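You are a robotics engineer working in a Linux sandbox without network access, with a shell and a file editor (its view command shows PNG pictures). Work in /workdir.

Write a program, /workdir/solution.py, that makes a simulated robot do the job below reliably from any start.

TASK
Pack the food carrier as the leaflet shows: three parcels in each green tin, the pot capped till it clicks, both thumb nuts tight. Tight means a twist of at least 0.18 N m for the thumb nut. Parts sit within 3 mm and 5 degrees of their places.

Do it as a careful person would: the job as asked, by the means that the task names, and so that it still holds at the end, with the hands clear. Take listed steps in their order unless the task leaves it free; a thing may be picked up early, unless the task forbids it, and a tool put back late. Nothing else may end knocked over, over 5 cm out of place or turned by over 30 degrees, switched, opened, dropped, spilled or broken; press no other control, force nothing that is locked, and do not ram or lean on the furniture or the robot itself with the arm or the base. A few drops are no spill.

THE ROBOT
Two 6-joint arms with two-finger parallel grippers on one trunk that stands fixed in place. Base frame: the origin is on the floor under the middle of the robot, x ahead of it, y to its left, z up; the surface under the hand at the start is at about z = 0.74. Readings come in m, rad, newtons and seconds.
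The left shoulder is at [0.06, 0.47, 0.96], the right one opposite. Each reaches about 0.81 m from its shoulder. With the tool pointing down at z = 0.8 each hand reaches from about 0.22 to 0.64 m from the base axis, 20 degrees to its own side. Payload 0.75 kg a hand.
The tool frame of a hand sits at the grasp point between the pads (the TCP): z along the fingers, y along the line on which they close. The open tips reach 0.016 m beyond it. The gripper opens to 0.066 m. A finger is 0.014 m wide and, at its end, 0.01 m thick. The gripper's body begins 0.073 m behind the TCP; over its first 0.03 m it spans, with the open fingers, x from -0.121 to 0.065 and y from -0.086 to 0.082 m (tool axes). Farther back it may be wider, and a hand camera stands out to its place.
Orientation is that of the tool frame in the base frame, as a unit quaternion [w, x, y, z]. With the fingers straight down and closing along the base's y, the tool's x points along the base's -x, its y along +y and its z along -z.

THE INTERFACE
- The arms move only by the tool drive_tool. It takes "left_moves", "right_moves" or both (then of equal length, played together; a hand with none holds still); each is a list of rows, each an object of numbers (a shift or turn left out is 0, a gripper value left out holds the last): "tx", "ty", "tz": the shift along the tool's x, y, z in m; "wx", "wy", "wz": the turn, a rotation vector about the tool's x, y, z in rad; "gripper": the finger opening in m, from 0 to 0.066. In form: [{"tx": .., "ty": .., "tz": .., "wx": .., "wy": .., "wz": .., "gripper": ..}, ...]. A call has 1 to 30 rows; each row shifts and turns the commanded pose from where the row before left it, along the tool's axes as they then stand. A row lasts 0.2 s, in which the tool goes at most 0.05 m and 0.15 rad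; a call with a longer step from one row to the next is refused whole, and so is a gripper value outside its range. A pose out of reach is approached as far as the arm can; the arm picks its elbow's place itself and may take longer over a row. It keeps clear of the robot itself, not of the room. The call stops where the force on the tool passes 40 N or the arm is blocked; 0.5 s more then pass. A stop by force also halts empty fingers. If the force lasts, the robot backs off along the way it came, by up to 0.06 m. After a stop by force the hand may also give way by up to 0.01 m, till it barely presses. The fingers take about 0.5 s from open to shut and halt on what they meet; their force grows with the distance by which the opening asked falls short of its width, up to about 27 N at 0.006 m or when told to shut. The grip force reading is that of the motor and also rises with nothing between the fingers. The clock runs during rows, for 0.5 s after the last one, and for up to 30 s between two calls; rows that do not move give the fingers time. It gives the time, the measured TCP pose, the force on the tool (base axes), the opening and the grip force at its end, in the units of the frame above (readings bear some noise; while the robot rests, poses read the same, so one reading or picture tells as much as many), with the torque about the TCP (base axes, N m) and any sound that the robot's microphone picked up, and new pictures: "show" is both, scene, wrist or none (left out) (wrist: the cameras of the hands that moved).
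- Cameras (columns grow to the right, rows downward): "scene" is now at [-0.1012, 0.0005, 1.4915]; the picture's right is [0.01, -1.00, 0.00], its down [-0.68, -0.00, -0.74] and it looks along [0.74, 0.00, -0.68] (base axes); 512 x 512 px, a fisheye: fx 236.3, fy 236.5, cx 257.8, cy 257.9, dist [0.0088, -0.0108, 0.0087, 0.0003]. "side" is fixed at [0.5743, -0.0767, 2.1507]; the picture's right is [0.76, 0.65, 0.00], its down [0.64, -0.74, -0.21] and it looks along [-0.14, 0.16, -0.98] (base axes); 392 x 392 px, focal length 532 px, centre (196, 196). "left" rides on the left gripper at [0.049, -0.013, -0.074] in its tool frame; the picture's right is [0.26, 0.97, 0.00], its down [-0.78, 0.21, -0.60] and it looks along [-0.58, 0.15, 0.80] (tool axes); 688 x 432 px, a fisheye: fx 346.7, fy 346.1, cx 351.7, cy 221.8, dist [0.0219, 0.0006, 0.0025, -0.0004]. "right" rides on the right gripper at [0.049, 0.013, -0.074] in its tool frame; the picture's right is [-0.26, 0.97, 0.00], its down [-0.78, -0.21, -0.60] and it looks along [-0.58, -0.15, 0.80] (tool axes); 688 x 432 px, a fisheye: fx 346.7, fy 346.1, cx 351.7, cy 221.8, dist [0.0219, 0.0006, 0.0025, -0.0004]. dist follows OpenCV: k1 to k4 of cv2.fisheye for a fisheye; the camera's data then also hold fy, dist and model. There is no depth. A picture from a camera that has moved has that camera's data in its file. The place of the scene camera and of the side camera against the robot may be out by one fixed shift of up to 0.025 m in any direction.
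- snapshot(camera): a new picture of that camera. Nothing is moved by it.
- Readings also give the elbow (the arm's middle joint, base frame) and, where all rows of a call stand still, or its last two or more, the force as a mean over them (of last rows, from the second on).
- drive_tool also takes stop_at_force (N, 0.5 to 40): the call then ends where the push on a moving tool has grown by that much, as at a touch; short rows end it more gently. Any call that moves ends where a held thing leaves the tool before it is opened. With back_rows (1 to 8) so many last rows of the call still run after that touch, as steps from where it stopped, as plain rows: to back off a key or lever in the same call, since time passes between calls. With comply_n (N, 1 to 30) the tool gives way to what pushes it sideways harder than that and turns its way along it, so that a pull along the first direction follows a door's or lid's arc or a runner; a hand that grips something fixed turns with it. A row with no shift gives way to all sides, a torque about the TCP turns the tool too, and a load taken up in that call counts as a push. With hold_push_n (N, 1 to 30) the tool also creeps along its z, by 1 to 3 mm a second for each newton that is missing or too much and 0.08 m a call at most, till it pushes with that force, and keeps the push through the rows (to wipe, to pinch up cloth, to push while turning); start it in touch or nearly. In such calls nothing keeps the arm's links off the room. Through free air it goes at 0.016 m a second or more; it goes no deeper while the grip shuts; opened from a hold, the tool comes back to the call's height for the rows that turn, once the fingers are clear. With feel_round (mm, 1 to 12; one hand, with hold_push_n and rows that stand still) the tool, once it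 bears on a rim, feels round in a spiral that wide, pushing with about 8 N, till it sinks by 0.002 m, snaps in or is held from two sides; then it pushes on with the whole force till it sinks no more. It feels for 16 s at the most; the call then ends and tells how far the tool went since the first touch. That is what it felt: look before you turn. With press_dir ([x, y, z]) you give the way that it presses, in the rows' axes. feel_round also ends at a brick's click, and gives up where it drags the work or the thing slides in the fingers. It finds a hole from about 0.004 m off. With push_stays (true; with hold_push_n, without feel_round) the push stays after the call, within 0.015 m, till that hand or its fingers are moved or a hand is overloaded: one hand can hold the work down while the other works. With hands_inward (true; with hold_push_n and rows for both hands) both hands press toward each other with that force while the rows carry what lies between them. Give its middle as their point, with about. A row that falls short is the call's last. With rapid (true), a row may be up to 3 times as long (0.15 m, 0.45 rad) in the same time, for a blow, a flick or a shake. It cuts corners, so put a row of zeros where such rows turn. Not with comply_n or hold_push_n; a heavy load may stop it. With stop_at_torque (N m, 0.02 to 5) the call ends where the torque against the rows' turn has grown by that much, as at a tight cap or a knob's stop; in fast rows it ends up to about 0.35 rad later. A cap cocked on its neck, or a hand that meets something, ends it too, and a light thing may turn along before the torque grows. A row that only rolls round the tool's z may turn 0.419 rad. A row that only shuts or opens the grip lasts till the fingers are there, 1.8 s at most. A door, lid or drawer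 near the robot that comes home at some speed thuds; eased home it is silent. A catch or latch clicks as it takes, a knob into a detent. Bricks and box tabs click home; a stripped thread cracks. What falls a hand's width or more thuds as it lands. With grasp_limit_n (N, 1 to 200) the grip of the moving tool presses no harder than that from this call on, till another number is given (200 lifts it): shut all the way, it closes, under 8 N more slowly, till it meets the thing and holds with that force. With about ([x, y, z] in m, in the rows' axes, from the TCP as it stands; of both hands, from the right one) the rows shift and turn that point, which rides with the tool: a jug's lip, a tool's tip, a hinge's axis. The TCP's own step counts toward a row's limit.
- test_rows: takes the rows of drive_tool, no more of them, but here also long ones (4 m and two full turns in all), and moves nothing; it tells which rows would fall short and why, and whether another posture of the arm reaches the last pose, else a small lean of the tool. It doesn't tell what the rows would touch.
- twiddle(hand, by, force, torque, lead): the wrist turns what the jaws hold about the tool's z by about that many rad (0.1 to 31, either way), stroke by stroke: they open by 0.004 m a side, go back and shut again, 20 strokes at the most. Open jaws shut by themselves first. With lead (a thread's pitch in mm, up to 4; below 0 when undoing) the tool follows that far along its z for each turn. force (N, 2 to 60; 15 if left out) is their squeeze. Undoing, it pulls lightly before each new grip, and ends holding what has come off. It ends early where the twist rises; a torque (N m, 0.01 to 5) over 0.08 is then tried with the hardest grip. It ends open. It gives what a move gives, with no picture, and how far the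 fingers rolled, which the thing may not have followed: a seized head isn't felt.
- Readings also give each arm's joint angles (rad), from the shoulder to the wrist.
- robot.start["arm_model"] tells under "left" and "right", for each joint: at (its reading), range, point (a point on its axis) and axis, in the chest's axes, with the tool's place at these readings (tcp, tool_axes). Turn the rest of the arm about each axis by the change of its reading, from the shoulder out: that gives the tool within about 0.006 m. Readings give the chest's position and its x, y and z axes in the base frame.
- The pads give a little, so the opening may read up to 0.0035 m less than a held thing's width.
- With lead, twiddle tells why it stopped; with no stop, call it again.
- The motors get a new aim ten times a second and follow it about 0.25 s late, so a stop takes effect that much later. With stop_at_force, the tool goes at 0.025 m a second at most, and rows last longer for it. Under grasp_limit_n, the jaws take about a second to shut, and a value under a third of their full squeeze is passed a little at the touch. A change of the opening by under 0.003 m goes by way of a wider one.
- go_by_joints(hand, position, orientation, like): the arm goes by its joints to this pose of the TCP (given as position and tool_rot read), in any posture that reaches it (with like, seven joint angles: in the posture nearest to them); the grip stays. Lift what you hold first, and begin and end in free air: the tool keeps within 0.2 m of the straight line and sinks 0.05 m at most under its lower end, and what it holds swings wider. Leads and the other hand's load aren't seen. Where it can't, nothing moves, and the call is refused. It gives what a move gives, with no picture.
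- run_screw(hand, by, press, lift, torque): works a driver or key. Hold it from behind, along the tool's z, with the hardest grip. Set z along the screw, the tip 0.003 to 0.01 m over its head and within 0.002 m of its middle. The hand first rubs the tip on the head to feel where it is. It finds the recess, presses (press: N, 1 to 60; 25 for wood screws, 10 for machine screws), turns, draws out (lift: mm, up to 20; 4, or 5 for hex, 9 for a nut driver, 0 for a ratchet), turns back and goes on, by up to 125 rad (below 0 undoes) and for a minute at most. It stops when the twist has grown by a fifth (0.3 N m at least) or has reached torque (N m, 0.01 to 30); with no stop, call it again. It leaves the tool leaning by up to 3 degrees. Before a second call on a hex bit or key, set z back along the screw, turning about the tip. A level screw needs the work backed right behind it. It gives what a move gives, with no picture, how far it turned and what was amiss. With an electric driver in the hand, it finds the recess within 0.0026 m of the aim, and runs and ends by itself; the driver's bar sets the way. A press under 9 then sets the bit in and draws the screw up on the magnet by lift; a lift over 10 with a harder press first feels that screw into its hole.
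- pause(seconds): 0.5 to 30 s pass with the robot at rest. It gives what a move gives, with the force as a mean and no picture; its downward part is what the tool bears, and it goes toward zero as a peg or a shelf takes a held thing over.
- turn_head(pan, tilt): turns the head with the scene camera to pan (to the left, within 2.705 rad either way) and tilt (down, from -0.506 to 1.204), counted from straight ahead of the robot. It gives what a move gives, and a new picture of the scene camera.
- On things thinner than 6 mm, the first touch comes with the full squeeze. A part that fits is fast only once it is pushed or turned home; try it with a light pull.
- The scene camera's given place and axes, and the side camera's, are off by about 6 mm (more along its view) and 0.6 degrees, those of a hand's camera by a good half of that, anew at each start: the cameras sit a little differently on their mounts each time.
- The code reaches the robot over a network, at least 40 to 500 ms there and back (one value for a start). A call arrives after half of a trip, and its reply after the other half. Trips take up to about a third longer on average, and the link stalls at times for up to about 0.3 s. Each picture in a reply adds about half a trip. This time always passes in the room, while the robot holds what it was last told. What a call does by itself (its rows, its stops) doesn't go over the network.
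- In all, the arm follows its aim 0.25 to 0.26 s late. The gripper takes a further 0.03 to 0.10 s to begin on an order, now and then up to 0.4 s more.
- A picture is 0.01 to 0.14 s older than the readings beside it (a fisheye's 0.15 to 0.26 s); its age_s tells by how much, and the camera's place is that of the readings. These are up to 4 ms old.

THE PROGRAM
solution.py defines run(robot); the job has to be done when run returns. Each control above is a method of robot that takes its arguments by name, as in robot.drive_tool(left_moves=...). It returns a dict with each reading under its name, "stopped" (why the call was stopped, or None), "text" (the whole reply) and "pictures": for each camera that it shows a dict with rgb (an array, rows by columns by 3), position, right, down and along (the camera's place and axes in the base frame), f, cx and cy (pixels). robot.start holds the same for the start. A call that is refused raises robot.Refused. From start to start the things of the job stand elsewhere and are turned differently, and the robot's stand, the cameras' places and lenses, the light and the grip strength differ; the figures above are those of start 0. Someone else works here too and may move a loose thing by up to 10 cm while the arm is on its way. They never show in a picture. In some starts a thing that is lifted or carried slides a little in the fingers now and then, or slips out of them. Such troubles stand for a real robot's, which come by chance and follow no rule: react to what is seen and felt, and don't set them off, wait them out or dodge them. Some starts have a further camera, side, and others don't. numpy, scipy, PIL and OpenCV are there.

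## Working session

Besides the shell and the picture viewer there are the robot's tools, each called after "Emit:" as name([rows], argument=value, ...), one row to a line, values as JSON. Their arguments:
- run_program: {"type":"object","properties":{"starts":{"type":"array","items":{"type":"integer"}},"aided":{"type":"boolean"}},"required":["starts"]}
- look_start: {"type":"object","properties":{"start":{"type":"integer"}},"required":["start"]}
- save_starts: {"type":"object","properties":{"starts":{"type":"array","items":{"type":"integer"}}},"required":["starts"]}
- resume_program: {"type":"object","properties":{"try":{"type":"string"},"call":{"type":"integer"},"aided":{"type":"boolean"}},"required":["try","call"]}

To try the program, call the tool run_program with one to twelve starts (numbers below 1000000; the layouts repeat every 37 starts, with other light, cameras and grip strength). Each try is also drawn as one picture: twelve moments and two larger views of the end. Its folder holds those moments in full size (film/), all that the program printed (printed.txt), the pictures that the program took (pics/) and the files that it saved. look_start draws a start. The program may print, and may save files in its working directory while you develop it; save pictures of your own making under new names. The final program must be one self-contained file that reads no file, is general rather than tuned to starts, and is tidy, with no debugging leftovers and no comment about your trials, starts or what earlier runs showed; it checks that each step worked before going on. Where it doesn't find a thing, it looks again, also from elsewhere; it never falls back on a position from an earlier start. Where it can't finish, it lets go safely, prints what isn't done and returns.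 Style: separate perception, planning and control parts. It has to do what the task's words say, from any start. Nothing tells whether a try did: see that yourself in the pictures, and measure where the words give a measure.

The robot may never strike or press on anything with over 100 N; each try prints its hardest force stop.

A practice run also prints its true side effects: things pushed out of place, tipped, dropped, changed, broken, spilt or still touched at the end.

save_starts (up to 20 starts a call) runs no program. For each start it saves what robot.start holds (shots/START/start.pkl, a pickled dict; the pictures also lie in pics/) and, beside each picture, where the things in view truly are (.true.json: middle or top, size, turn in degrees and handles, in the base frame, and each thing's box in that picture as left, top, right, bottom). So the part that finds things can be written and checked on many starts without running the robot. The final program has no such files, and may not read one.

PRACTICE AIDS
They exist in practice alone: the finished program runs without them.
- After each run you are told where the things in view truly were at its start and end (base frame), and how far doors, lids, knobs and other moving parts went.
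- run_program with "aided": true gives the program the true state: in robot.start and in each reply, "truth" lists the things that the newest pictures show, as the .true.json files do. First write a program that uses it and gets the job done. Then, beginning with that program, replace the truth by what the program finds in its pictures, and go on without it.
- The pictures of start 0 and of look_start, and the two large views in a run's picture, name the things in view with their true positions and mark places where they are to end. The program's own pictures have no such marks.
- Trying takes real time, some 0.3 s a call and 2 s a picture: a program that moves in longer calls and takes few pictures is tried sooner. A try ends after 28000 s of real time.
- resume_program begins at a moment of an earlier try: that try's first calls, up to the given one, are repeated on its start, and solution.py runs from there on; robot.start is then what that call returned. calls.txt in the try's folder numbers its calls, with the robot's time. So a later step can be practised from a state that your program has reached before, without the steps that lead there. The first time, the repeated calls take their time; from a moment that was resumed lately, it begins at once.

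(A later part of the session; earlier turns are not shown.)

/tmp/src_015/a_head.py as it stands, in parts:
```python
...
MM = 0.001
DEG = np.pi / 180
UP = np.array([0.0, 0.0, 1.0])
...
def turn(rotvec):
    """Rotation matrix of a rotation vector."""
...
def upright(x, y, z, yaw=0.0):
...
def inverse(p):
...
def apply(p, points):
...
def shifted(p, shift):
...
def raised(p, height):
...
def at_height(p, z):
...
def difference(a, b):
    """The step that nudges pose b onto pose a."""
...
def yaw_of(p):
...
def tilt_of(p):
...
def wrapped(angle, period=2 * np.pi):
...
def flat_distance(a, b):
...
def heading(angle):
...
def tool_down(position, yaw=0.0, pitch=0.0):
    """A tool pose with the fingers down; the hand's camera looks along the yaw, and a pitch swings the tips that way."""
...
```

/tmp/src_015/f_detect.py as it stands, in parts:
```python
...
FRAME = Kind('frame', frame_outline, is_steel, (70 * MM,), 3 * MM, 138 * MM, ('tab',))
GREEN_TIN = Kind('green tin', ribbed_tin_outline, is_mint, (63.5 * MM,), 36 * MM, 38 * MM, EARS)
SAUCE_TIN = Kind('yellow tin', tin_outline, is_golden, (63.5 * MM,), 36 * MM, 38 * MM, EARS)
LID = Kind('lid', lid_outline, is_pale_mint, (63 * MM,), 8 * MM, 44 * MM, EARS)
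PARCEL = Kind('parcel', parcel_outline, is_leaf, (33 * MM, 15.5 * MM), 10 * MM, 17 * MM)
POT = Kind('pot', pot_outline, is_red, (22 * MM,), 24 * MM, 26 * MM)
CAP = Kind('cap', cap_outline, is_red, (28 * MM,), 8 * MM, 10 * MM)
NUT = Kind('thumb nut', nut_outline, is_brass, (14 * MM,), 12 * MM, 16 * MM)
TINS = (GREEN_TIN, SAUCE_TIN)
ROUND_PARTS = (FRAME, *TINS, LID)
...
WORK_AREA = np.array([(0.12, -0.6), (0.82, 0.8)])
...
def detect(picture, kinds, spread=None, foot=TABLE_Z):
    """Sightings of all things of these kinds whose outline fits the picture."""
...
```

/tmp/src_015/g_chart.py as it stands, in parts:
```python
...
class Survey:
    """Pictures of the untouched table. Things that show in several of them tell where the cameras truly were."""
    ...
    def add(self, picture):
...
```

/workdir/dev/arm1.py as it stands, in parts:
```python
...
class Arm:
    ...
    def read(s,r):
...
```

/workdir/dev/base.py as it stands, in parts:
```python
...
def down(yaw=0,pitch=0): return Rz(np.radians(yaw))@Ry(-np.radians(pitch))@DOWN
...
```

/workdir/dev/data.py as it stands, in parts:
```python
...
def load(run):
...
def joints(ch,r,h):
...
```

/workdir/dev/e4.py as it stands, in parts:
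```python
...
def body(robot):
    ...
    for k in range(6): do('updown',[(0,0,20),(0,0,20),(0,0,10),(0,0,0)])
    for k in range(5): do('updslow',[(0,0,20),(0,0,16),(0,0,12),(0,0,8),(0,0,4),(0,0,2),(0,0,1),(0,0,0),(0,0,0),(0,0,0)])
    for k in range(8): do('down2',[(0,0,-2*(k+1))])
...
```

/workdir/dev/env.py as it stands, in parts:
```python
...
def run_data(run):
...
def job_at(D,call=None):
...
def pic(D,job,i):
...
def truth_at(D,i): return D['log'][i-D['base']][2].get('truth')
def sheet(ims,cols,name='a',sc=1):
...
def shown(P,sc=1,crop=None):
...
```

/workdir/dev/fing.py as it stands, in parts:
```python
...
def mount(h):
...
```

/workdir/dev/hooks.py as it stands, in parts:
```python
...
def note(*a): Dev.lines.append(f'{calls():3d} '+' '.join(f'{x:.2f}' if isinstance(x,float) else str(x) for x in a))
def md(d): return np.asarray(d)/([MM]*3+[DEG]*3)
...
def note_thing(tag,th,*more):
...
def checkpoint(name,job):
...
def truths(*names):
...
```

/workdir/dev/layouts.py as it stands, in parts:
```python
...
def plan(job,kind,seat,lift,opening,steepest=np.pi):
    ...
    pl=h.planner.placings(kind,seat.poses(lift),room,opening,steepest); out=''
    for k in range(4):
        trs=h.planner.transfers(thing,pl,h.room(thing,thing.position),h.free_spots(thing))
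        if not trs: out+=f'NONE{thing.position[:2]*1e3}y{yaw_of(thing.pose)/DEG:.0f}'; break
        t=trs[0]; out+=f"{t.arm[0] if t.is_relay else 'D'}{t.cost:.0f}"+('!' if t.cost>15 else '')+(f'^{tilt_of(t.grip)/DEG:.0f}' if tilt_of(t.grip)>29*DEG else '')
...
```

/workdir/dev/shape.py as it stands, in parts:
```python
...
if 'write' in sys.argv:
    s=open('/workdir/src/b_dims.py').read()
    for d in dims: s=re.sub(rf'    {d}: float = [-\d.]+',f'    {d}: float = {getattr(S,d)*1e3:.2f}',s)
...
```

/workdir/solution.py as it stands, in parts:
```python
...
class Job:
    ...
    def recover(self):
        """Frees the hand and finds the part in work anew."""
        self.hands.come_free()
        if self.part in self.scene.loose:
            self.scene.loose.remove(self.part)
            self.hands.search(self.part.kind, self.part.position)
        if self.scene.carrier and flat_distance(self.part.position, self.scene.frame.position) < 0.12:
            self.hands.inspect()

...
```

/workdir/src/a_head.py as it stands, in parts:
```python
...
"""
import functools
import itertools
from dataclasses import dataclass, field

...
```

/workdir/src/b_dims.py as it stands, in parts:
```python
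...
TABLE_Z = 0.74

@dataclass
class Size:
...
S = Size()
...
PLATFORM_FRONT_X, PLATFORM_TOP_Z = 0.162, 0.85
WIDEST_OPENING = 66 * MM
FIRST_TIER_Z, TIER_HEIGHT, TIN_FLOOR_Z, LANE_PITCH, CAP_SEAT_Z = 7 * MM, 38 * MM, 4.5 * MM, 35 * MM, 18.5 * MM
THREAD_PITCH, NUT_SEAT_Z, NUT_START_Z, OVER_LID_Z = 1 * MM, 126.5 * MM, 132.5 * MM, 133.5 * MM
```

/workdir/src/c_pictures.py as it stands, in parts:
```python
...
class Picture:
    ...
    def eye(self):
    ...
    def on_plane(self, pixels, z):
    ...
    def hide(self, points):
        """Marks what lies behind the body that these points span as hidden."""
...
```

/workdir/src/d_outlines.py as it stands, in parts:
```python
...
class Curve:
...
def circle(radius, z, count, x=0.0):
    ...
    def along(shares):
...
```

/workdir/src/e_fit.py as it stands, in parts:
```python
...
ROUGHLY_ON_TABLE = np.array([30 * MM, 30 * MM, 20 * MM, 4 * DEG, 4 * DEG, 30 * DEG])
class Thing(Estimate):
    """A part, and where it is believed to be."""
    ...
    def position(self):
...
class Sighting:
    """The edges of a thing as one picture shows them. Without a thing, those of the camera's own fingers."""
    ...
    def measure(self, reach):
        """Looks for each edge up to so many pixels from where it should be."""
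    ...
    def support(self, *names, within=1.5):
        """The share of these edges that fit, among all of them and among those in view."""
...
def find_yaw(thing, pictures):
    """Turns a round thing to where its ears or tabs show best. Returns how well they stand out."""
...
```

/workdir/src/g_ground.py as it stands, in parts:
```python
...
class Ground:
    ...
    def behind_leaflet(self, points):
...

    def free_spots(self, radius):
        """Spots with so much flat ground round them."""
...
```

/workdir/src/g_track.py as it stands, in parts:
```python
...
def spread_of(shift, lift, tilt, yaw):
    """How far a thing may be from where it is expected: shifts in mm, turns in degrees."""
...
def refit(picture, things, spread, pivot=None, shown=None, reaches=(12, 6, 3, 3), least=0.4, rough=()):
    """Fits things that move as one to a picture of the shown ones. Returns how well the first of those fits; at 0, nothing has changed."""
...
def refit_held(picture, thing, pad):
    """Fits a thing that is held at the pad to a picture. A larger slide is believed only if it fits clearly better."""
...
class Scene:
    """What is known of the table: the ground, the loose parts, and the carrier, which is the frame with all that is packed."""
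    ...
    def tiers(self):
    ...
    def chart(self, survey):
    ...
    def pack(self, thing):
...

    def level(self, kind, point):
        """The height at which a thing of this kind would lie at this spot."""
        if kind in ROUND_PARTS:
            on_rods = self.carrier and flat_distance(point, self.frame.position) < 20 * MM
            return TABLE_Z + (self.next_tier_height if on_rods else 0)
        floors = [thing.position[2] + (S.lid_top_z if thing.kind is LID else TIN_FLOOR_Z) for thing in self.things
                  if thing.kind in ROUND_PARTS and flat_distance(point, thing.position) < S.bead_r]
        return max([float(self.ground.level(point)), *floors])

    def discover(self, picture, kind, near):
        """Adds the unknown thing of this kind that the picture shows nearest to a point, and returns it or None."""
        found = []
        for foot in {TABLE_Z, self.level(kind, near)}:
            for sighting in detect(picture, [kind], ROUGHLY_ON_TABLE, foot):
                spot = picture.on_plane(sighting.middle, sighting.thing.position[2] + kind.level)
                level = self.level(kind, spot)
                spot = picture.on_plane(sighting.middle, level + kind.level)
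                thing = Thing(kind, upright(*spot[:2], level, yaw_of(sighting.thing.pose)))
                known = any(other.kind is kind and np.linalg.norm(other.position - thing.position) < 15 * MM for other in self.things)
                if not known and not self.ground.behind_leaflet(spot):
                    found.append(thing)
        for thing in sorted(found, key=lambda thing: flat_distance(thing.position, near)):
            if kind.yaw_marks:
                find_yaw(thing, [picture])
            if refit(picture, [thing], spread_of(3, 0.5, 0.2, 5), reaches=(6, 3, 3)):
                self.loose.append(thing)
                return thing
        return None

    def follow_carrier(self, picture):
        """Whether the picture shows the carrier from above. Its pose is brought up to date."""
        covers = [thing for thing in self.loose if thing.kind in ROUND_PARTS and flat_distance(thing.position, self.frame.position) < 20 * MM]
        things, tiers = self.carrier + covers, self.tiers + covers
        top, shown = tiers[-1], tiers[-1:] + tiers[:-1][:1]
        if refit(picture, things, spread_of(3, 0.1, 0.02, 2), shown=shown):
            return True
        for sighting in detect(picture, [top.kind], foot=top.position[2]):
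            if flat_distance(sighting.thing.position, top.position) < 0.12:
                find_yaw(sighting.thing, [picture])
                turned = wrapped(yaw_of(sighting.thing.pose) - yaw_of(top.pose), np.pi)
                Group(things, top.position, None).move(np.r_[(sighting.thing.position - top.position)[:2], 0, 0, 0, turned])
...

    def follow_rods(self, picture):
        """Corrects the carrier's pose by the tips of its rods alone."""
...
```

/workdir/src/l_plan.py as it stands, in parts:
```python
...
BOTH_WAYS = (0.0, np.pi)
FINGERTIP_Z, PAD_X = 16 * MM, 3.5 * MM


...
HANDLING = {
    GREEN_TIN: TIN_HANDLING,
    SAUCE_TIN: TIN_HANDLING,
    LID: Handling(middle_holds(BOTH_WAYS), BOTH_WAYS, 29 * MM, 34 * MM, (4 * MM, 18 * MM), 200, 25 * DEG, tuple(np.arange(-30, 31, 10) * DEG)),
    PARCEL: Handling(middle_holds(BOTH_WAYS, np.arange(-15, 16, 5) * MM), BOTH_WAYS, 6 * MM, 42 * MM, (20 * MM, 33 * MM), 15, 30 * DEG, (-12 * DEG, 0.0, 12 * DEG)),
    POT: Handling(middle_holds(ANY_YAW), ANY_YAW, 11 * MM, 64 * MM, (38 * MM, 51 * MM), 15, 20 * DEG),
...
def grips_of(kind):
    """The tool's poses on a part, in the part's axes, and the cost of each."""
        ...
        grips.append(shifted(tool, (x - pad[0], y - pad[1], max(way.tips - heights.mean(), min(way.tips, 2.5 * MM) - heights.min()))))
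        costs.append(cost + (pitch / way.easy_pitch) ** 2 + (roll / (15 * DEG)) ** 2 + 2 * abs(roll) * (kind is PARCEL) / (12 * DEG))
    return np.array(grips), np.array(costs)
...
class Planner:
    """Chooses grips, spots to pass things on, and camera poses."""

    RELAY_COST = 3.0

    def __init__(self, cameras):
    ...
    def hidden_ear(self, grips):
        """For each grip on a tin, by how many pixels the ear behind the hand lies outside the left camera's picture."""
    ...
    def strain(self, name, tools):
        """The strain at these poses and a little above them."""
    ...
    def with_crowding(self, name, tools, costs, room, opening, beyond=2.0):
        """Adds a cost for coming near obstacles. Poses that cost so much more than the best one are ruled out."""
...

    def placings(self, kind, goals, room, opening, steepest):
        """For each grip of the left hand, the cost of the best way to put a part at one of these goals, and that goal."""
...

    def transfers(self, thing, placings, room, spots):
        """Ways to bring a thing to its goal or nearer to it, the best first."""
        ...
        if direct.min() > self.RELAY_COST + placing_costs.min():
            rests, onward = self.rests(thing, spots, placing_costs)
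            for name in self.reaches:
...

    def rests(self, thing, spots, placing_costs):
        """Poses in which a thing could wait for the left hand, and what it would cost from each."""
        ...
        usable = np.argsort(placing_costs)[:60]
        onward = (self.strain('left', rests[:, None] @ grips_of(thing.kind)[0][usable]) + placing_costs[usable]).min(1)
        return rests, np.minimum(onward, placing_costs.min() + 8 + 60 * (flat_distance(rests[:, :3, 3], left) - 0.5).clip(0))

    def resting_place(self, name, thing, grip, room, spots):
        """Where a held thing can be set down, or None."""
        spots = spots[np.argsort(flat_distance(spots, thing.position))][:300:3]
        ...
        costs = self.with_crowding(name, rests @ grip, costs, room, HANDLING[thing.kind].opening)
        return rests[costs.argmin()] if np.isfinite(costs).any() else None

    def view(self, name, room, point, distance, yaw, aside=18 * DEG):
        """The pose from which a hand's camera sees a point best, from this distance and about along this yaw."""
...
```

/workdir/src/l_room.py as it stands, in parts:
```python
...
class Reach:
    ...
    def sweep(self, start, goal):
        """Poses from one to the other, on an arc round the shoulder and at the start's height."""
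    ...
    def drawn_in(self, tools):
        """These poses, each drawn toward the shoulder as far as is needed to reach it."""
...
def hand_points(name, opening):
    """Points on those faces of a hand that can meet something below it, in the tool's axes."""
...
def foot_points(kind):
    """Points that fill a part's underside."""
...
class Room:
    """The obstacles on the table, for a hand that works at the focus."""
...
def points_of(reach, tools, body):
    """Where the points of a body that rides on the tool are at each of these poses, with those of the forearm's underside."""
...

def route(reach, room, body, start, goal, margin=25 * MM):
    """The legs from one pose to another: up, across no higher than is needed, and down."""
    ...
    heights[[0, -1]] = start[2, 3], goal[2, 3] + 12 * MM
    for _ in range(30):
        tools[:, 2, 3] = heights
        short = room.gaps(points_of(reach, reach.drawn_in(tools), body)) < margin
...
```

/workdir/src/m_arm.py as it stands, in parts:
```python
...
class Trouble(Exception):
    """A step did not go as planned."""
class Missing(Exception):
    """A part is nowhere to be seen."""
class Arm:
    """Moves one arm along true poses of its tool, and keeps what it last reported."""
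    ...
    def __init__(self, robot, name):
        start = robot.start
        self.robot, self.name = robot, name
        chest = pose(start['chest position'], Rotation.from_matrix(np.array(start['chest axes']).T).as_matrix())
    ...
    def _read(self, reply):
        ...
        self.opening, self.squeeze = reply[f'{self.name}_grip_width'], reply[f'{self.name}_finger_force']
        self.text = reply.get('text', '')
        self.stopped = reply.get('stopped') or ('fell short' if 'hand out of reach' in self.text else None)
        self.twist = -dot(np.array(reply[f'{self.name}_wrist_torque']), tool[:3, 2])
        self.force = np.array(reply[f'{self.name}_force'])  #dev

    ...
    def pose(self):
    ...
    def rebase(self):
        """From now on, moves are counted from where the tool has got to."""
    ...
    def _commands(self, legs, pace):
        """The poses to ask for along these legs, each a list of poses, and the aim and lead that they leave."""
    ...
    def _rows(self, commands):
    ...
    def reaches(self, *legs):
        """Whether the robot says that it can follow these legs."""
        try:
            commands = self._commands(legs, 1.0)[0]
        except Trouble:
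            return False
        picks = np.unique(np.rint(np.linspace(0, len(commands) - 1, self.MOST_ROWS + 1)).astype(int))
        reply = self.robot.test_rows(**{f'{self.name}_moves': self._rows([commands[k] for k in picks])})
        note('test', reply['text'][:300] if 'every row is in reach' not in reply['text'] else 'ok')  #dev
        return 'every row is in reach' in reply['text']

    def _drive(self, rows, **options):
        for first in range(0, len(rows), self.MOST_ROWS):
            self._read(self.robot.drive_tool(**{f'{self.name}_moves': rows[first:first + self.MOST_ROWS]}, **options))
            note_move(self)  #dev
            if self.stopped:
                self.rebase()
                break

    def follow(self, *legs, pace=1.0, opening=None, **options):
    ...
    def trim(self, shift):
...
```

```bash
cd /workdir && python3 - <<'E'
import re,glob,collections,numpy as np
R=collections.defaultdict(list)
for f in glob.glob('runs/023_*/notes.txt')+glob.glob('runs/018_*/notes.txt'):
    L=open(f).read().split('\n')
    for k,l in enumerate(L):
        if re.match(r' *\d+ base ',l):
            m=re.search(r'fit (.*?) \[(.*)\] support (\S+) (\S+)',L[k-1]); h=re.search(r'held (.*?) \[',L[k-2])
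            if m and h: R[h[1],m[1]].append([float(m[3]),float(m[4]),np.hypot(*np.array(m[2].split(),float)[:2])])
for k,v in R.items():
    v=np.array(v); print(k,len(v),'all',np.percentile(v[:,0],[0,10,50]).round(2),'vis',np.percentile(v[:,1],[0,10,50]).round(2),'shift',np.percentile(v[:,2],[50,90,100]).round(1))
E
grep -h threaded runs/023_*/notes.txt | cut -c1-100 | head -24
```

```text
('green tin', 'frame') 20 all [0.19 0.24 0.34] vis [0.89 0.95 1.  ] shift [0.3 0.5 0.8]
('parcel', 'green tin') 69 all [0.12 0.28 0.36] vis [0.28 0.68 0.86] shift [0.4 0.7 0.9]
('green tin', 'green tin') 20 all [0.13 0.18 0.22] vis [0.62 0.75 0.88] shift [0.2 0.5 0.7]
('yellow tin', 'green tin') 14 all [0.   0.   0.06] vis [0.   0.   0.82] shift [0.3 0.8 0.9]
('pot', 'yellow tin') 14 all [0.31 0.34 0.44] vis [0.79 0.84 0.9 ] shift [0.3 0.6 0.9]
('cap', 'yellow tin') 14 all [0.32 0.38 0.52] vis [0.73 0.76 0.88] shift [0.2 0.4 0.7]
('lid', 'yellow tin') 13 all [0. 0. 0.] vis [0. 0. 0.] shift [0. 0. 0.]
('thumb nut', 'lid') 24 all [0.31 0.42 0.54] vis [0.87 0.95 1.  ] shift [0.3 0.5 0.5]
 73 threaded 0 [ 0.  -0.   0.  -0.   0.1 -0. ] [-6.1 -6.6]
177 threaded 0 [-0.1 -0.1 -0.1  0.1 -0.1  0.2] [-6.7 -7.5]
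 72 threaded 0 [ 0.  -0.1 -0.1  0.  -0.1 -0. ] [-6.2 -6.2]
194 threaded 0 [ 0.  0.  0. -0. -0. -0.] [-5.7 -5.1]
362 threaded 0 [ 0.2  0.  -0.1 -0.1  0.  -0.2] [-7.4 -7. ]
493 threaded 0 [ 0.3 -0.  -0.1 -0.  -0.6  0.1] [-6.7 -4. ]
 78 threaded 0 [ 0. -0. -0. -0.  0.  0.] [-8.3 -8.9]
214 threaded 0 [ 0.   0.   0.  -0.   0.1 -0. ] [-7.8 -7. ]
 73 threaded 0 [-0.2 -0.1 -0.1  0.1 -0.   0.3] [-7.2 -7.5]
217 threaded 0 [ 0.  -0.   0.  -0.1  0.1 -0. ] [-7.9 -7.8]
 74 threaded 0 [-0.   0.1  0.  -0.1 -0.   0. ] [-6.7 -6.6]
185 threaded 0 [-0.   0.  -0.  -0.1  0.  -0. ] [-6.2 -6.2]
357 threaded 0 [-0.1  0.1  0.1 -0.1  0.1  0.1] [-5.5 -5.9]
487 threaded 0 [ 0.1 -0.  -0.1 -0.  -0.3  0. ] [-6.3 -6.5]
 73 threaded 0 [ 0.   0.   0.  -0.   0.1 -0.1] [-6.8 -7.5]
223 threaded 0 [ 0.1  0.2 -0.4 -0.4  0.  -0.2] [-3.6 -5. ]
395 threaded 0 [ 0.2  0.  -0.1 -0.1  0.  -0.1] [-6.5 -5.5]
```

```bash
cd /workdir && ./pv.py 3 1.6 crop=190,30,520,330 23_10:233 23_7:274 23_9:322 23_2:271 23_16:107 23_16:341; python3 - <<'E'
import pickle
D=pickle.load(open('/workdir/runs/023_start7/log.pkl','rb')); r=D['log'][461][2]; print([k for k in r]); print(r['text'][-200:])
E
```

```text
['stopped', 'text', 'time_s', 'left_position', 'left_tool_rot', 'left_force', 'left_wrist_torque', 'left_grip_width', 'left_finger_force', 'left_joint angles', 'left_elbow', 'right_position', 'right_tool_rot', 'right_force', 'right_wrist_torque', 'right_grip_width', 'right_finger_force', 'right_joint angles', 'right_elbow', "left joints allow a turn about the tool's z of", 'chest position', 'chest axes', 'head pan, tilt', 'heard', 'stops so far', 'truth']
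chest position: [-0.0003, -0.0001, 0.9601]
chest axes: [[1.0, 0.0, 0.0003], [0.0, 1.0, 0.0001], [-0.0003, -0.0001, 1.0]]
head pan, tilt: [0.033, 0.766]
heard: snap
stops so far: 1, the hardest at 47 N
```

View /workdir/v/a.png

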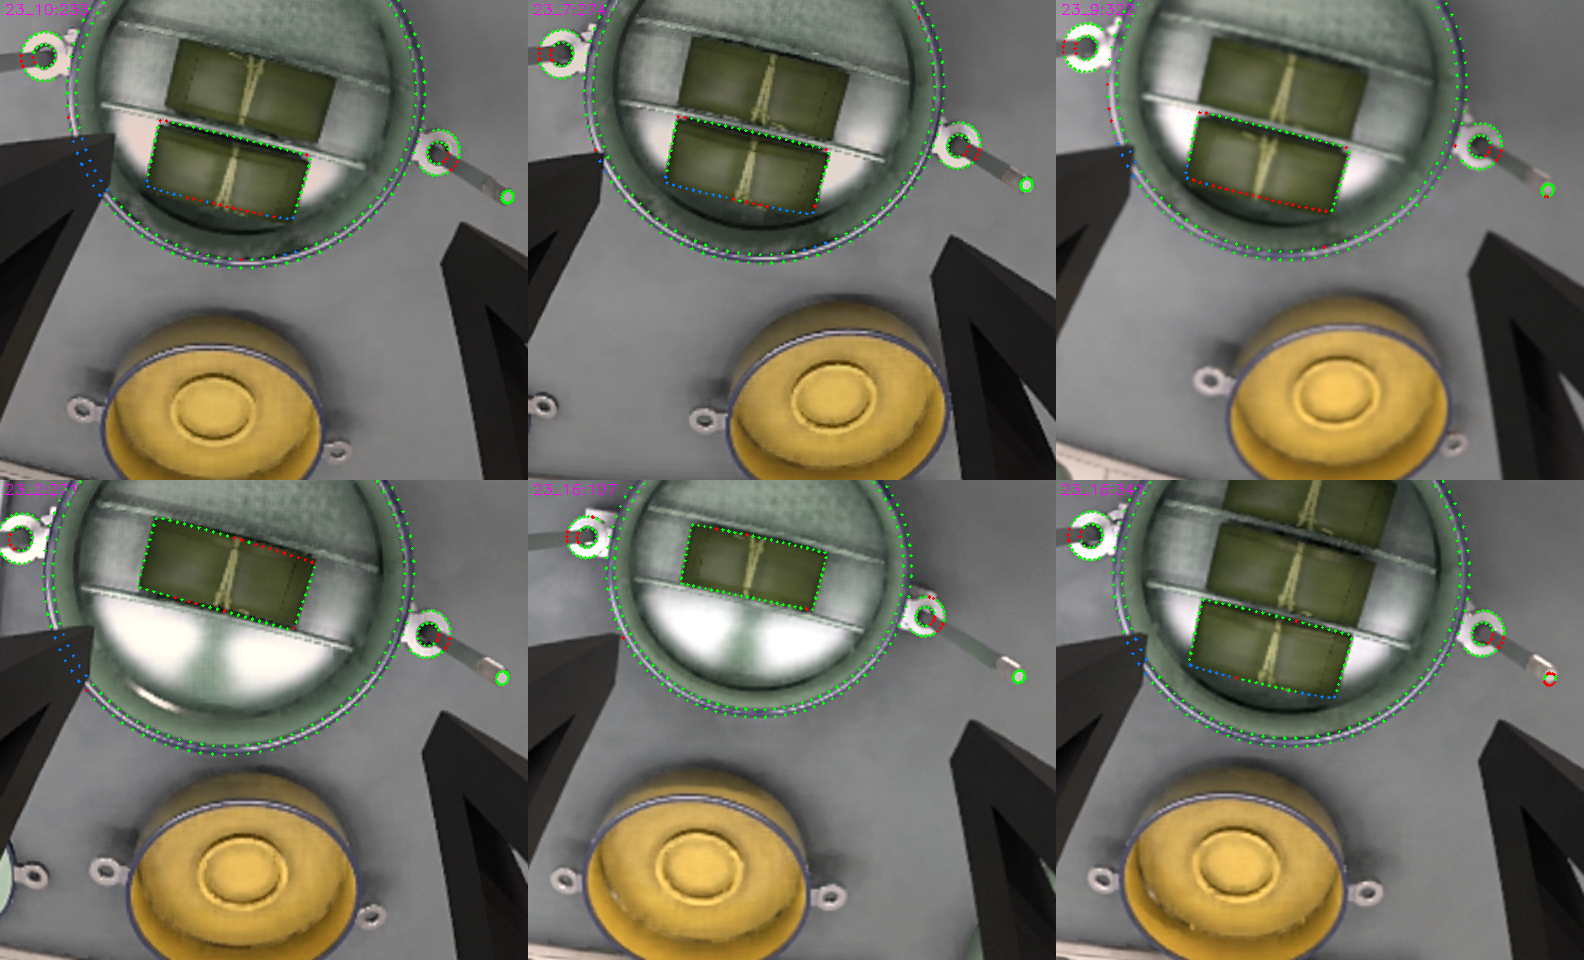

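```bash
cd /workdir && export OMP_NUM_THREADS=1 OPENBLAS_NUM_THREADS=1 && cat > dev/review.py <<'E'
exec(open('/workdir/dev/env.py').read())
import re
rows=[];ims=[]
for run in sys.argv[1:]:
    D=run_data(run); r,s=run.split('_'); job=job_at(D,0)
    for line in open(f'/workdir/runs/{int(r):03d}_start{s}/notes.txt'):
        m=re.match(r' *(\d+) packed parcel \[(.*?)\].*\[(.*?)\]\s*$',line)
        if not m: continue
        i=int(m[1]); p=np.array(m[2].split(),float)*MM; T=truth_at(D,i); P=pic(D,job,i)
        par=min([t for t in T if 'parcel' in t['name'] and 'tray' not in t['name']],key=lambda t:np.linalg.norm(t['centre']-p-UP*0.0085))
        tin=min([t for t in T if t['name']=='ribbed tin'],key=lambda t:np.linalg.norm(t['centre']-p-UP*0.015))
        tp=[q for n,q in P.state if n=='green tin'][0]; R=tp[:3,:3]
        d=(np.array(par['centre'])-tin['centre'])@R; lane=round(d[1]/.035)
        th=Thing(PARCEL,tp@pose((0,lane*.035,TIN_FLOOR_Z))); q=refit(P,[th],spread_of(3,.3,.3,4))
        e=(apply(inverse(tp),th.position)-d)[:2]*1e3; near=np.sign(apply(inverse(tp),P.eye[:3,3])[1])
        e[1]*=near; rows.append([lane*near,*e,wrapped(yaw_of(th.pose)/DEG-par['yaw'],180),q])
        if np.abs(e).max()>1.2: print(run,i,rows[-1]); ims.append(shown(P,1.5,(200,0,520,230)))
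rows=np.array(rows)
for l in (-1,0,1): r=rows[rows[:,0]==l]; print('near' if l>0 else 'far' if l<0 else 'mid',len(r),r[:,1:].mean(0).round(2).tolist(),r[:,1:].std(0).round(2).tolist())
if ims: sheet(ims[:6],3)
E
python3 dev/review.py 23_2 23_5 23_7 23_9 23_10 23_16
```

```text
far 10 [-0.23, -0.5, 0.02, 0.67] [0.39, 0.36, 0.25, 0.08]
mid 12 [-0.22, -0.04, 0.02, 0.93] [0.42, 0.3, 0.4, 0.03]
near 9 [-0.08, -0.2, -0.26, 0.88] [0.5, 0.42, 0.42, 0.07]
```

```bash
cd /workdir && cp -r src src_v23 && python3 - <<'E'
# ---- tracking
s=open('src/g_track.py').read()
a=s.index("    def level(self, kind, point):"); b=s.index("    def follow_carrier")
s=s[:a]+'''    def level(self, kind, point):
        """The height at which a thing of this kind would lie at this spot."""
        if self.carrier:
            foot, top = self.frame.position[2], self.carrier[-1]
            if kind in ROUND_PARTS and flat_distance(point, self.frame.position) < 20 * MM:
                return foot + self.next_tier_height
            if kind is NUT and flat_distance(point, apply(self.frame.pose, RODS)).min() < 12 * MM:
                return foot + (NUT_SEAT_Z + NUT_START_Z) / 2
            if kind is CAP and top.kind is POT and flat_distance(point, top.position) < 25 * MM:
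                return top.position[2] + CAP_SEAT_Z
        floors = [thing.position[2] + (S.lid_top_z if thing.kind is LID else TIN_FLOOR_Z) for thing in self.things
                  if thing.kind in ROUND_PARTS and kind not in ROUND_PARTS and flat_distance(point, thing.position) < S.bead_r]
        return max([TABLE_Z if kind in ROUND_PARTS else float(self.ground.level(point)), *floors])

    def discover(self, picture, kind, near):
        """The unknown thing of this kind that the picture shows nearest to a point, or None."""
        found = []
        for foot in {TABLE_Z, self.level(kind, near)}:
            for sighting in detect(picture, [kind], ROUGHLY_ON_TABLE, foot):
                spot = picture.on_plane(sighting.middle, sighting.thing.position[2] + kind.level)
                level = self.level(kind, spot)
                spot = picture.on_plane(sighting.middle, level + kind.level)
                thing = Thing(kind, upright(*spot[:2], level, yaw_of(sighting.thing.pose)))
                known = any(np.linalg.norm(other.position - thing.position) < 15 * MM for other in self.things
                            if other.kind is kind or {other.kind, kind} == {POT, CAP} and other in self.loose)
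                if not known and not self.ground.behind_leaflet(spot):
                    found.append(thing)
        for thing in sorted(found, key=lambda thing: flat_distance(thing.position, near)):
            if kind.yaw_marks:
                find_yaw(thing, [picture])
            if refit(picture, [thing], spread_of(3, 0.5, 0.2, 5), reaches=(6, 3, 3)):
                return thing
        return None

    def has_moved(self, picture):
        """Whether a picture that shows a part of the carrier proves that it has gone. Else its pose is refined."""
        shown = self.tiers[-1:] + self.tiers[:-1][:1]
        if refit(picture, self.carrier, spread_of(1, 0.1, 0.01, 0.01), shown=shown, least=0.08, reaches=(6, 3, 3)):
            return False
        sighting = Sighting(picture, shown[0], ('rim',))
        sighting.measure(4)
        return sighting.visible.mean() > 0.3 and sighting.support(within=3)[1] < 0.25

'''+s[b:]
open('src/g_track.py','w').write(s)
s=open('src/b_dims.py').read()
s=s.replace("WIDEST_OPENING =","RODS = np.array([(-S.rod_x, 0, 0), (S.rod_x, 0, 0)])\nWIDEST_OPENING =")
open('src/b_dims.py','w').write(s)

# ---- planning
s=open('src/l_plan.py').read()
s=s.replace("15, 30 * DEG, (-12 * DEG, 0.0, 12 * DEG)),","15),")
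s=s.replace(" + 2 * abs(roll) * (kind is PARCEL) / (12 * DEG))",")")
s=s.replace("rests, onward = self.rests(thing, spots, placing_costs)","rests, onward = self.rests(thing, spots, placing_costs, room)")
s=s.replace("def rests(self, thing, spots, placing_costs):","def rests(self, thing, spots, placing_costs, room):")
s=s.replace('''        onward = (self.strain('left', rests[:, None] @ grips_of(thing.kind)[0][usable]) + placing_costs[usable]).min(1)
        return''','''        tools = rests[:, None] @ grips_of(thing.kind)[0][usable]
        onward = self.cheapest(tools, self.strain('left', tools) + placing_costs[usable], room, HANDLING[thing.kind].opening)[0]
        return''')
a=s.index("    def placings("); b=s.index("    def transfers(")
s=s[:a]+'''    def cheapest(self, tools, costs, room, opening):
        """For each row of the left tool's poses, the cost and the index of the one that is best, crowding included."""
        rows, best = np.arange(len(tools))[:, None], np.argsort(costs, 1)[:, :3]
        totals = self.with_crowding('left', tools[rows, best].reshape(-1, 4, 4), costs[rows, best].ravel(), room, opening, np.inf).reshape(best.shape)
        return totals.min(1), best[rows[:, 0], totals.argmin(1)]

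    def placings(self, kind, goals, room, opening, steepest):
        """For each grip of the left hand, the cost of the best way to put a part at one of these goals, and that goal."""
        grips, costs = grips_of(kind)
        if kind in TINS:
            costs = costs + (self.hidden_ear(grips) / (60 if kind is GREEN_TIN else 4)) ** 2
        tools, costs = goals @ grips[:, None], np.where(np.arccos(-grips[:, 2, 2].clip(-1, 1)) < steepest, costs, np.inf)
        totals, best = self.cheapest(tools, costs[:, None] + self.strain('left', tools), room, opening)
        return totals, goals[best]

'''+s[b:]
a=s.index("    def view(")
s=s[:a]+'''    def touch(self, name, point, room):
        """The cost and the pose of the best way to put a hand's shut fingertips on a point from above."""
        outward = self.reaches[name].outward(point)
        angles = np.array(list(itertools.product(np.arange(-90, 91, 15), np.arange(0, 46, 5)))) * DEG
        tools = np.array([tool_down(point, outward + swing, pitch) @ pose(-FINGERTIP) for swing, pitch in angles])
        costs = self.strain(name, tools) + (angles[:, 0] / (60 * DEG)) ** 2 + (angles[:, 1] / (20 * DEG)) ** 2
        costs = self.with_crowding(name, tools, costs, room, 0.0)
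        return costs.min(), tools[costs.argmin()]

    def pull(self, thing, room, ground):
        """The arm that can slide a thing to where it is easier to grip, and the shift; None if there is no such way."""
        (grips, costs), best = grips_of(thing.kind), (np.inf, None)
        for name, reach in self.reaches.items():
            effort = self.touch(name, thing.position + UP * thing.kind.height, room)[0]
            for swing, length in itertools.product(np.arange(-45, 46, 15) * DEG, np.arange(40, 181, 20) * MM):
                shift = -length * heading(reach.outward(thing.position) + swing)
                way = apply(thing.pose, foot_points(thing.kind)) + shift * np.linspace(0.2, 1, 12)[:, None, None]
                if np.isfinite(effort) and ground.is_flat(way).all() and room.gaps(way + UP * 2 * MM).min() > 3 * MM:
                    cost = effort + length / 0.05 + min(20, (self.strain(name, shifted(thing.pose, shift) @ grips) + costs).min())
                    best = min(best, (cost, (name, shift)), key=lambda entry: entry[0])
        return best[1]

    def views(self, name, room, point, distance, yaw, aside=18 * DEG):
        """A few poses from which a hand's camera sees a point from this distance and about along this yaw, the best first."""
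        sight = self.cameras[name].mount.pose[:3, 3] * (1, 0.5, 1) + distance * np.array([-np.sin(aside), 0, np.cos(aside)])
        angles = np.array(list(itertools.product(np.arange(-180, 180, 15), np.arange(-15, 51, 5)))) * DEG
        tools = np.array([tool_down(point, yaw + swing, pitch) @ pose(-sight) for swing, pitch in angles])
        costs = self.reaches[name].strain(tools) + (angles[:, 0] / (50 * DEG)) ** 2 + (angles[:, 1] / (20 * DEG) + 0.5) ** 2
        gaps = room.gaps(points_of(self.reaches[name], tools, hand_points(name, WIDEST_OPENING)))
        costs += np.where(gaps > 15 * MM, 0, np.inf)
        return [tools[k] for k in np.argsort(costs)[:40:10] if np.isfinite(costs[k])]
'''
s=s.replace("FINGERTIP_Z, PAD_X = 16 * MM, 3.5 * MM","FINGERTIP_Z, PAD_X = 16 * MM, 3.5 * MM\nFINGERTIP = np.array([6 * MM, 0, FINGERTIP_Z])")
open('src/l_plan.py','w').write(s)

s=open('src/g_ground.py').read()
s=s.replace('''    def free_spots(self, radius):''','''    def is_flat(self, points):
        cells = np.rint((points[..., :2] - WORK_AREA[0]) / self.CELL).astype(int).clip(0, np.array(self.flat.shape) - 1)
        return self.flat[cells[..., 0], cells[..., 1]] > 0

    def free_spots(self, radius):''')
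open('src/g_ground.py','w').write(s)

s=open('src/l_room.py').read()
a=s.index("def route("); b=s.index("    for _ in range(30):\n        tools[:, 2, 3] = heights")
s=s[:a]+'''def route(reach, room, body, start, goal, low, margin=25 * MM):
    """The legs from one pose to another: up, across and down. A low route stays no higher than is needed."""
    tools = reach.sweep(start, goal)
    heights = np.full(len(tools), min(start[2, 3], goal[2, 3]))
    heights[[0, -1]] = start[2, 3], goal[2, 3] + 12 * MM
    if not low:
        climb = 15 * MM * np.arange(len(tools))
        heights = np.minimum(heights.max(), np.minimum(heights[0] + climb, heights[-1] + climb[::-1]))
        heights[[0, -1]] = start[2, 3], goal[2, 3] + 12 * MM
'''+s[b:]
open('src/l_room.py','w').write(s)

# ---- arm
s=open('src/m_arm.py').read()
s=s.replace('''        self.text = reply.get('text', '')
        self.stopped = reply.get('stopped') or ('fell short' if 'hand out of reach' in self.text else None)
''','''        self.stopped = reply.get('stopped') or ('fell short' if 'hand out of reach' in reply.get('text', '') else None)
        self.clicks += any(sound in str(reply.get('heard')) for sound in ('snap', 'click'))
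        self.bearing = reply[f'{self.name}_force'][2]
''')
s=s.replace("        self.force = np.array(reply[f'{self.name}_force'])  #dev","        self.force, self.text = np.array(reply[f'{self.name}_force']), reply.get('text', '')  #dev")
s=s.replace("self.robot, self.name = robot, name","self.robot, self.name, self.clicks = robot, name, 0")
s=s.replace('''        try:
            commands = self._commands(legs, 1.0)[0]
        except Trouble:
            return False
        picks = np.unique(np.rint(np.linspace(0, len(commands) - 1, self.MOST_ROWS + 1)).astype(int))
        reply = self.robot.test_rows(**{f'{self.name}_moves': self._rows([commands[k] for k in picks])})
''','''        try:
            commands = self._commands(legs, 1.0)[0]
            picks = np.unique(np.rint(np.linspace(0, len(commands) - 1, self.MOST_ROWS + 1)).astype(int))
            reply = self.robot.test_rows(**{f'{self.name}_moves': self._rows([commands[k] for k in picks])})
        except (Trouble, self.robot.Refused):
            return False
''')
s=s.replace('''            self._read(self.robot.drive_tool(**{f'{self.name}_moves': rows[first:first + self.MOST_ROWS]}, **options))
''','''            try:
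                self._read(self.robot.drive_tool(**{f'{self.name}_moves': rows[first:first + self.MOST_ROWS]}, **options))
            except self.robot.Refused as refusal:
                self.stopped = f'was refused: {refusal}'
''')
open('src/m_arm.py','w').write(s)
E
cat > src/n_handle.py <<'E'


# ======================================================================================
# Control: looking, picking up and putting down
# ======================================================================================

# Poses of the tool for the survey and for waiting: x, y, z, and yaw and pitch in degrees.
SURVEY_VIEWS = {
    'left': [(0.32, 0.15, 1.02, 0, -10), (0.42, 0.05, 0.97, 80, 0), (0.48, 0.30, 0.97, 90, 0), (0.34, 0.45, 1.02, 0, -15),
             (0.46, 0.62, 0.97, -80, 0), (0.46, 0.36, 1.0, -150, 0), (0.32, 0.40, 0.96, -80, 0)],
    'right': [(0.33, -0.30, 1.02, 0, -15), (0.48, -0.25, 0.97, 10, 0), (0.48, -0.25, 0.97, 90, 0), (0.32, -0.22, 0.97, 90, 0),
              (0.32, -0.03, 0.97, 75, 10), (0.32, -0.03, 1.02, 0, -10), (0.44, -0.10, 0.98, -70, 0)],
}
WAITING = {'left': (0.33, 0.5, 1.03, 0, 0), 'right': (0.3, -0.35, 1.03, 0, 0)}


def tool_at(x, y, z, yaw, pitch):
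    return tool_down((x, y, z), yaw * DEG, pitch * DEG)


class Hands:
    """Both arms, of which one works while the other waits, and the thing that it holds."""

    def __init__(self, robot, scene):
        self.arms = {name: Arm(robot, name) for name in ('left', 'right')}
        self.planner = Planner({name: arm.camera for name, arm in self.arms.items()})
        self.scene, self.arm = scene, self.arms['right']
        self.held, self.grip = None, None

    @property
    def reach(self):
        return self.planner.reaches[self.arm.name]

    def room(self, without=None, focus=None):
        return Room(self.scene.ground, [thing for thing in self.scene.things if thing is not without], focus)

    def free_spots(self, thing):
        """Where there is room to set a thing down."""
        radius = max(thing.kind.half_size) + 22 * MM * (thing.kind in ROUND_PARTS)
        spots = self.scene.ground.free_spots(radius + 8 * MM)
        return spots[self.room(thing).gaps(spots[:, None] + UP * 12 * MM + circle(radius, 0, 24)[0]) > 16 * MM]

    # ---- Moves

    def check(self):
        if self.held:
            self.held.pose = self.arm.pose @ inverse(self.grip)
            if self.arm.opening < HANDLING[self.held.kind].widths[0]:
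                raise Trouble(f'the {self.held.kind.name} has slipped out of the fingers')
        if self.arm.stopped:
            raise Trouble(f'the {self.arm.name} arm {self.arm.stopped}')

    def move(self, *goals, **options):
        self.arm.move(*goals, **options)
        self.check()

    def rise(self, height):
        self.arm.rebase()
        self.move(self.reach.drawn_in(raised(self.arm.pose, height)[None])[0], pace=0.5)

    def lower(self, goal, tolerance=1.5 * MM):
        """Goes slowly down to a pose, and makes up for what the arm misses of its height unless it has touched something."""
        self.move(goal, pace=0.25)
        excess = self.arm.pose[2, 3] - goal[2, 3]
        if excess < -2 * tolerance:
            self.arm.rebase()
            self.move(raised(goal, 4 * MM), goal, pace=0.1)
        elif tolerance < excess < 6 * MM and self.arm.bearing < 12:
            self.arm.rebase()
            self.move(goal, pace=0.1)
        if self.arm.pose[2, 3] - goal[2, 3] > 3.5 * MM:
            raise Trouble(f'something is in the way of the {self.arm.name} hand')

    def settle(self, goal, tolerance):
        """Brings the tool onto a pose that it is near. Each try comes slowly from above, so that the joints lag alike."""
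        for _ in range(5):
            self.arm.rebase()
            error = difference(self.arm.pose, goal)
            if np.hypot(*error[:2]) + 0.03 * np.linalg.norm(error[3:]) < tolerance:
                break
            self.move(raised(goal, 4 * MM), goal, pace=0.1)
        self.arm.rebase()

    def way_to(self, goal, opening=0.0, carried=None):
        """Legs to a pose that keep clear of all that is known and that the robot says it can follow, or None."""
        arm, (thing, grip) = self.arm, carried or (self.held, self.grip)
        body, room = hand_points(arm.name, round(max(arm.opening, opening), 3)), self.room(thing)
        if thing:
            body = np.vstack([body, apply(inverse(grip), foot_points(thing.kind))])
        for stops in ([arm.aimed, goal], [arm.aimed, tool_at(*WAITING[arm.name]), goal]):
            legs = [leg for start, end in zip(stops, stops[1:]) for leg in route(self.reach, room, body, start, end, self.held is not None)]
            if arm.reaches(*legs):
                return legs
        return None

    def travel(self, *choices, opening=None):
        """Goes to the first of these poses that there is a way to."""
        for goal in choices:
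            legs = self.way_to(goal, opening or 0.0)
            if legs:
                self.arm.follow(*legs, opening=opening)
                self.check()
                return self.arm.rebase()
        raise Trouble(f'the {self.arm.name} arm cannot go there')

    def park(self):
        self.travel(tool_at(*WAITING[self.arm.name]))

    def use(self, name):
        if self.arm.name != name:
            self.park()
            self.arm = self.arms[name]

    # ---- Looks

    def look_from(self, *choices):
        self.travel(*choices, opening=WIDEST_OPENING)
        return self.arm.look()

    def look_at(self, point, distance, yaw, aside=18 * DEG):
        return self.look_from(*self.planner.views(self.arm.name, self.room(), point, distance, yaw, aside))

    def survey(self):
        survey = Survey([arm.camera for arm in self.arms.values()])
        for name, views in SURVEY_VIEWS.items():
            self.use(name)
            for view in views:
                survey.add(self.look_from(tool_at(*view), raised(tool_at(*view), 20 * MM)))
                for arm in self.arms.values():
                    arm.rebase()
        self.scene.chart(survey)

    def search(self, kind, near):
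        """Finds a thing: first round the point where it was last known, then all over the table."""
        names = sorted(self.arms, key=lambda name: flat_distance(self.arms[name].chain.shoulder, near) - 0.15 * (name == self.arm.name))
        spot, outward = np.r_[near[:2], self.scene.level(kind, near)], self.planner.reaches[names[0]].outward(near)
        looks = [(names[0], self.planner.views(names[0], self.room(), spot, 0.3, outward + swing * DEG)) for swing in (0, 80, -80)]
        looks += [(name, [tool_at(*view)]) for name in names for view in SURVEY_VIEWS[name]]
        for name, views in looks:
            self.use(name)
            views = [view for view in views[:2] if self.way_to(view, WIDEST_OPENING)]
            thing = views and self.scene.discover(self.look_from(views[0]), kind, near)
            if thing:
                note_thing('found', thing)  #dev
                return thing
        raise Missing(f'no {kind.name} can be found')

    def find_again(self, thing):
        self.scene.loose.remove(thing)
        thing.pose = self.search(thing.kind, thing.position).pose
        self.scene.loose.append(thing)

    def inspect(self):
        """A picture of the carrier from above, by which its pose is brought up to date."""
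        self.use('left')
        for swing, distance in ((0, 0.15), (0, 0.24), (60 * DEG, 0.24)):
            frame = self.scene.frame
            outward = self.reach.outward(frame.position)
            yaw = outward + wrapped(yaw_of(frame.pose) + np.pi / 2 + swing - outward, np.pi)
            picture = self.look_at(frame.position + UP * S.rod_z, distance, yaw, 17 * DEG)
            if self.scene.follow_carrier(picture):
                note_thing('frame', frame)  #dev
                return picture
        raise Trouble('the carrier is not where it was')

    def confirm(self, thing, picture, spread, least=0.4):
        if not refit(picture, [thing], spread, least=least):
            raise Trouble(f'the {thing.kind.name} is not where it was')

    def measure_held(self):
        """Finds how the thing sits in the fingers. Returns the picture, with what the thing hides marked."""
        arm, thing = self.arm, self.held
        picture, thing.pose = arm.look(), arm.pose @ inverse(self.grip)
        if not refit_held(picture, thing, apply(arm.pose, (PAD_X, 0, FINGERTIP_Z - 4 * MM))):
            raise Trouble(f'the {thing.kind.name} has shifted in the fingers')
        self.grip = inverse(thing.pose) @ arm.pose
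        note_thing('held', thing)  #dev
        outline = foot_points(thing.kind)
        picture.hide(apply(thing.pose, np.vstack([outline, outline + UP * thing.kind.level])))
        return picture

    # ---- Gripping

    def pick_up(self, thing, grip):
        arm, way, large = self.arm, HANDLING[thing.kind], thing.kind in ROUND_PARTS
        tool, above = thing.pose @ grip, thing.kind.height - way.tips + 10 * MM
        if large:
            picture = self.look_at(thing.position + UP * thing.kind.level, 0.25, np.arctan2(-tool[0, 1], tool[1, 1]), 20 * DEG)
        else:
            picture = self.look_from(raised(tool, 60 * MM))
        self.confirm(thing, picture, spread_of(5, 0.3, 0.1, 5))
        note_thing('seen', thing)  #dev
        if large:
            self.travel(raised(thing.pose @ grip, above), opening=way.opening)
        else:
            self.move(raised(thing.pose @ grip, above), pace=0.6, opening=way.opening)
        self.confirm(thing, arm.look(), spread_of(2, 0.3, 0.1, 0.3 if large else 2), 0.15)
        note_thing('near', thing)  #dev
        self.settle(raised(thing.pose @ grip, above), 2 * MM)
        self.lower(thing.pose @ grip, min(0.7 * way.tips, 2 * MM))
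        arm.grip(0.0, grasp_limit_n=way.force)
        if not way.widths[0] < arm.opening < way.widths[1]:
            raise Trouble(f'the fingers missed the {thing.kind.name}')
        self.held, self.grip = thing, inverse(thing.pose) @ arm.pose
        self.move(raised(thing.pose @ grip, 35 * MM), pace=0.5)
        self.measure_held()

    def let_go(self, play=12 * MM):
        """Opens the fingers and draws them up. If they then prove to be wedged in something, they go back and try with less play."""
        self.check()
        arm, width, release = self.arm, self.arm.opening, self.arm.pose
        opening, self.held = min(width + play, WIDEST_OPENING), None
        arm.grip(opening)
        self.rise(45 * MM)
        if arm.opening < opening - 2 * MM:
            self.move(raised(release, 2 * MM), pace=0.25)
            arm.grip(width + 1 * MM)
            self.rise(45 * MM)

    def set_down(self, rest):
        thing = self.held
        self.travel(raised(rest @ self.grip, 20 * MM))
        with contextlib.suppress(Trouble):
            self.measure_held()
        tool = rest @ self.grip
        lowest = apply(tool, hand_points(self.arm.name, round(self.arm.opening, 3)))[:, 2].min()
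        self.move(raised(tool, max(0.0, rest[2, 3] - lowest)), pace=0.25)
        self.let_go()
        thing.pose = upright(*thing.position[:2], rest[2, 3], yaw_of(thing.pose))

    def choose(self, thing, transfers):
        """The first of these transfers whose poses the robot says that it reaches, or None."""
        for transfer in transfers:
            self.use(transfer.arm)
            if all(self.way_to(placed @ transfer.grip, carried=(thing, transfer.grip)) for placed in (thing.pose, transfer.goal)):
                return transfer
        return None

    def fetch(self, thing, placings):
        """Gets a thing into the left hand, in stages if need be. Returns the goal that suits the grip."""
        for _ in range(5):
            room = self.room(thing, thing.position)
            transfer = self.choose(thing, self.planner.transfers(thing, placings, room, self.free_spots(thing)))
            pull = (transfer is None or transfer.cost > Planner.HIGH_COST) and self.planner.pull(thing, room, self.scene.ground)
            if pull:
                note('pull', thing.kind.name, pull[0], pull[1] * 1e3, transfer and transfer.cost)  #dev
                self.pull(thing, *pull)
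            elif transfer:
                note('plan', thing.kind.name, transfer.arm, 'relay' if transfer.is_relay else 'direct', transfer.cost, 'tilt', tilt_of(transfer.grip) / DEG, 'grip', transfer.grip[:3, 3] * 1e3, 'goal', transfer.goal[:3, 3] * 1e3)  #dev
                self.pick_up(thing, transfer.grip)
                if not transfer.is_relay:
                    return transfer.goal
                self.set_down(transfer.goal)
            else:
                break
        raise Trouble(f'the {thing.kind.name} is out of reach')

    def come_free(self):
        """Ends with an empty hand in free air, whatever went wrong. A thing that is still held is set down."""
        arm, thing = self.arm, self.held
        arm.hold_still()
        if thing and arm.opening > HANDLING[thing.kind].widths[0]:
            self.rise(10 * MM)
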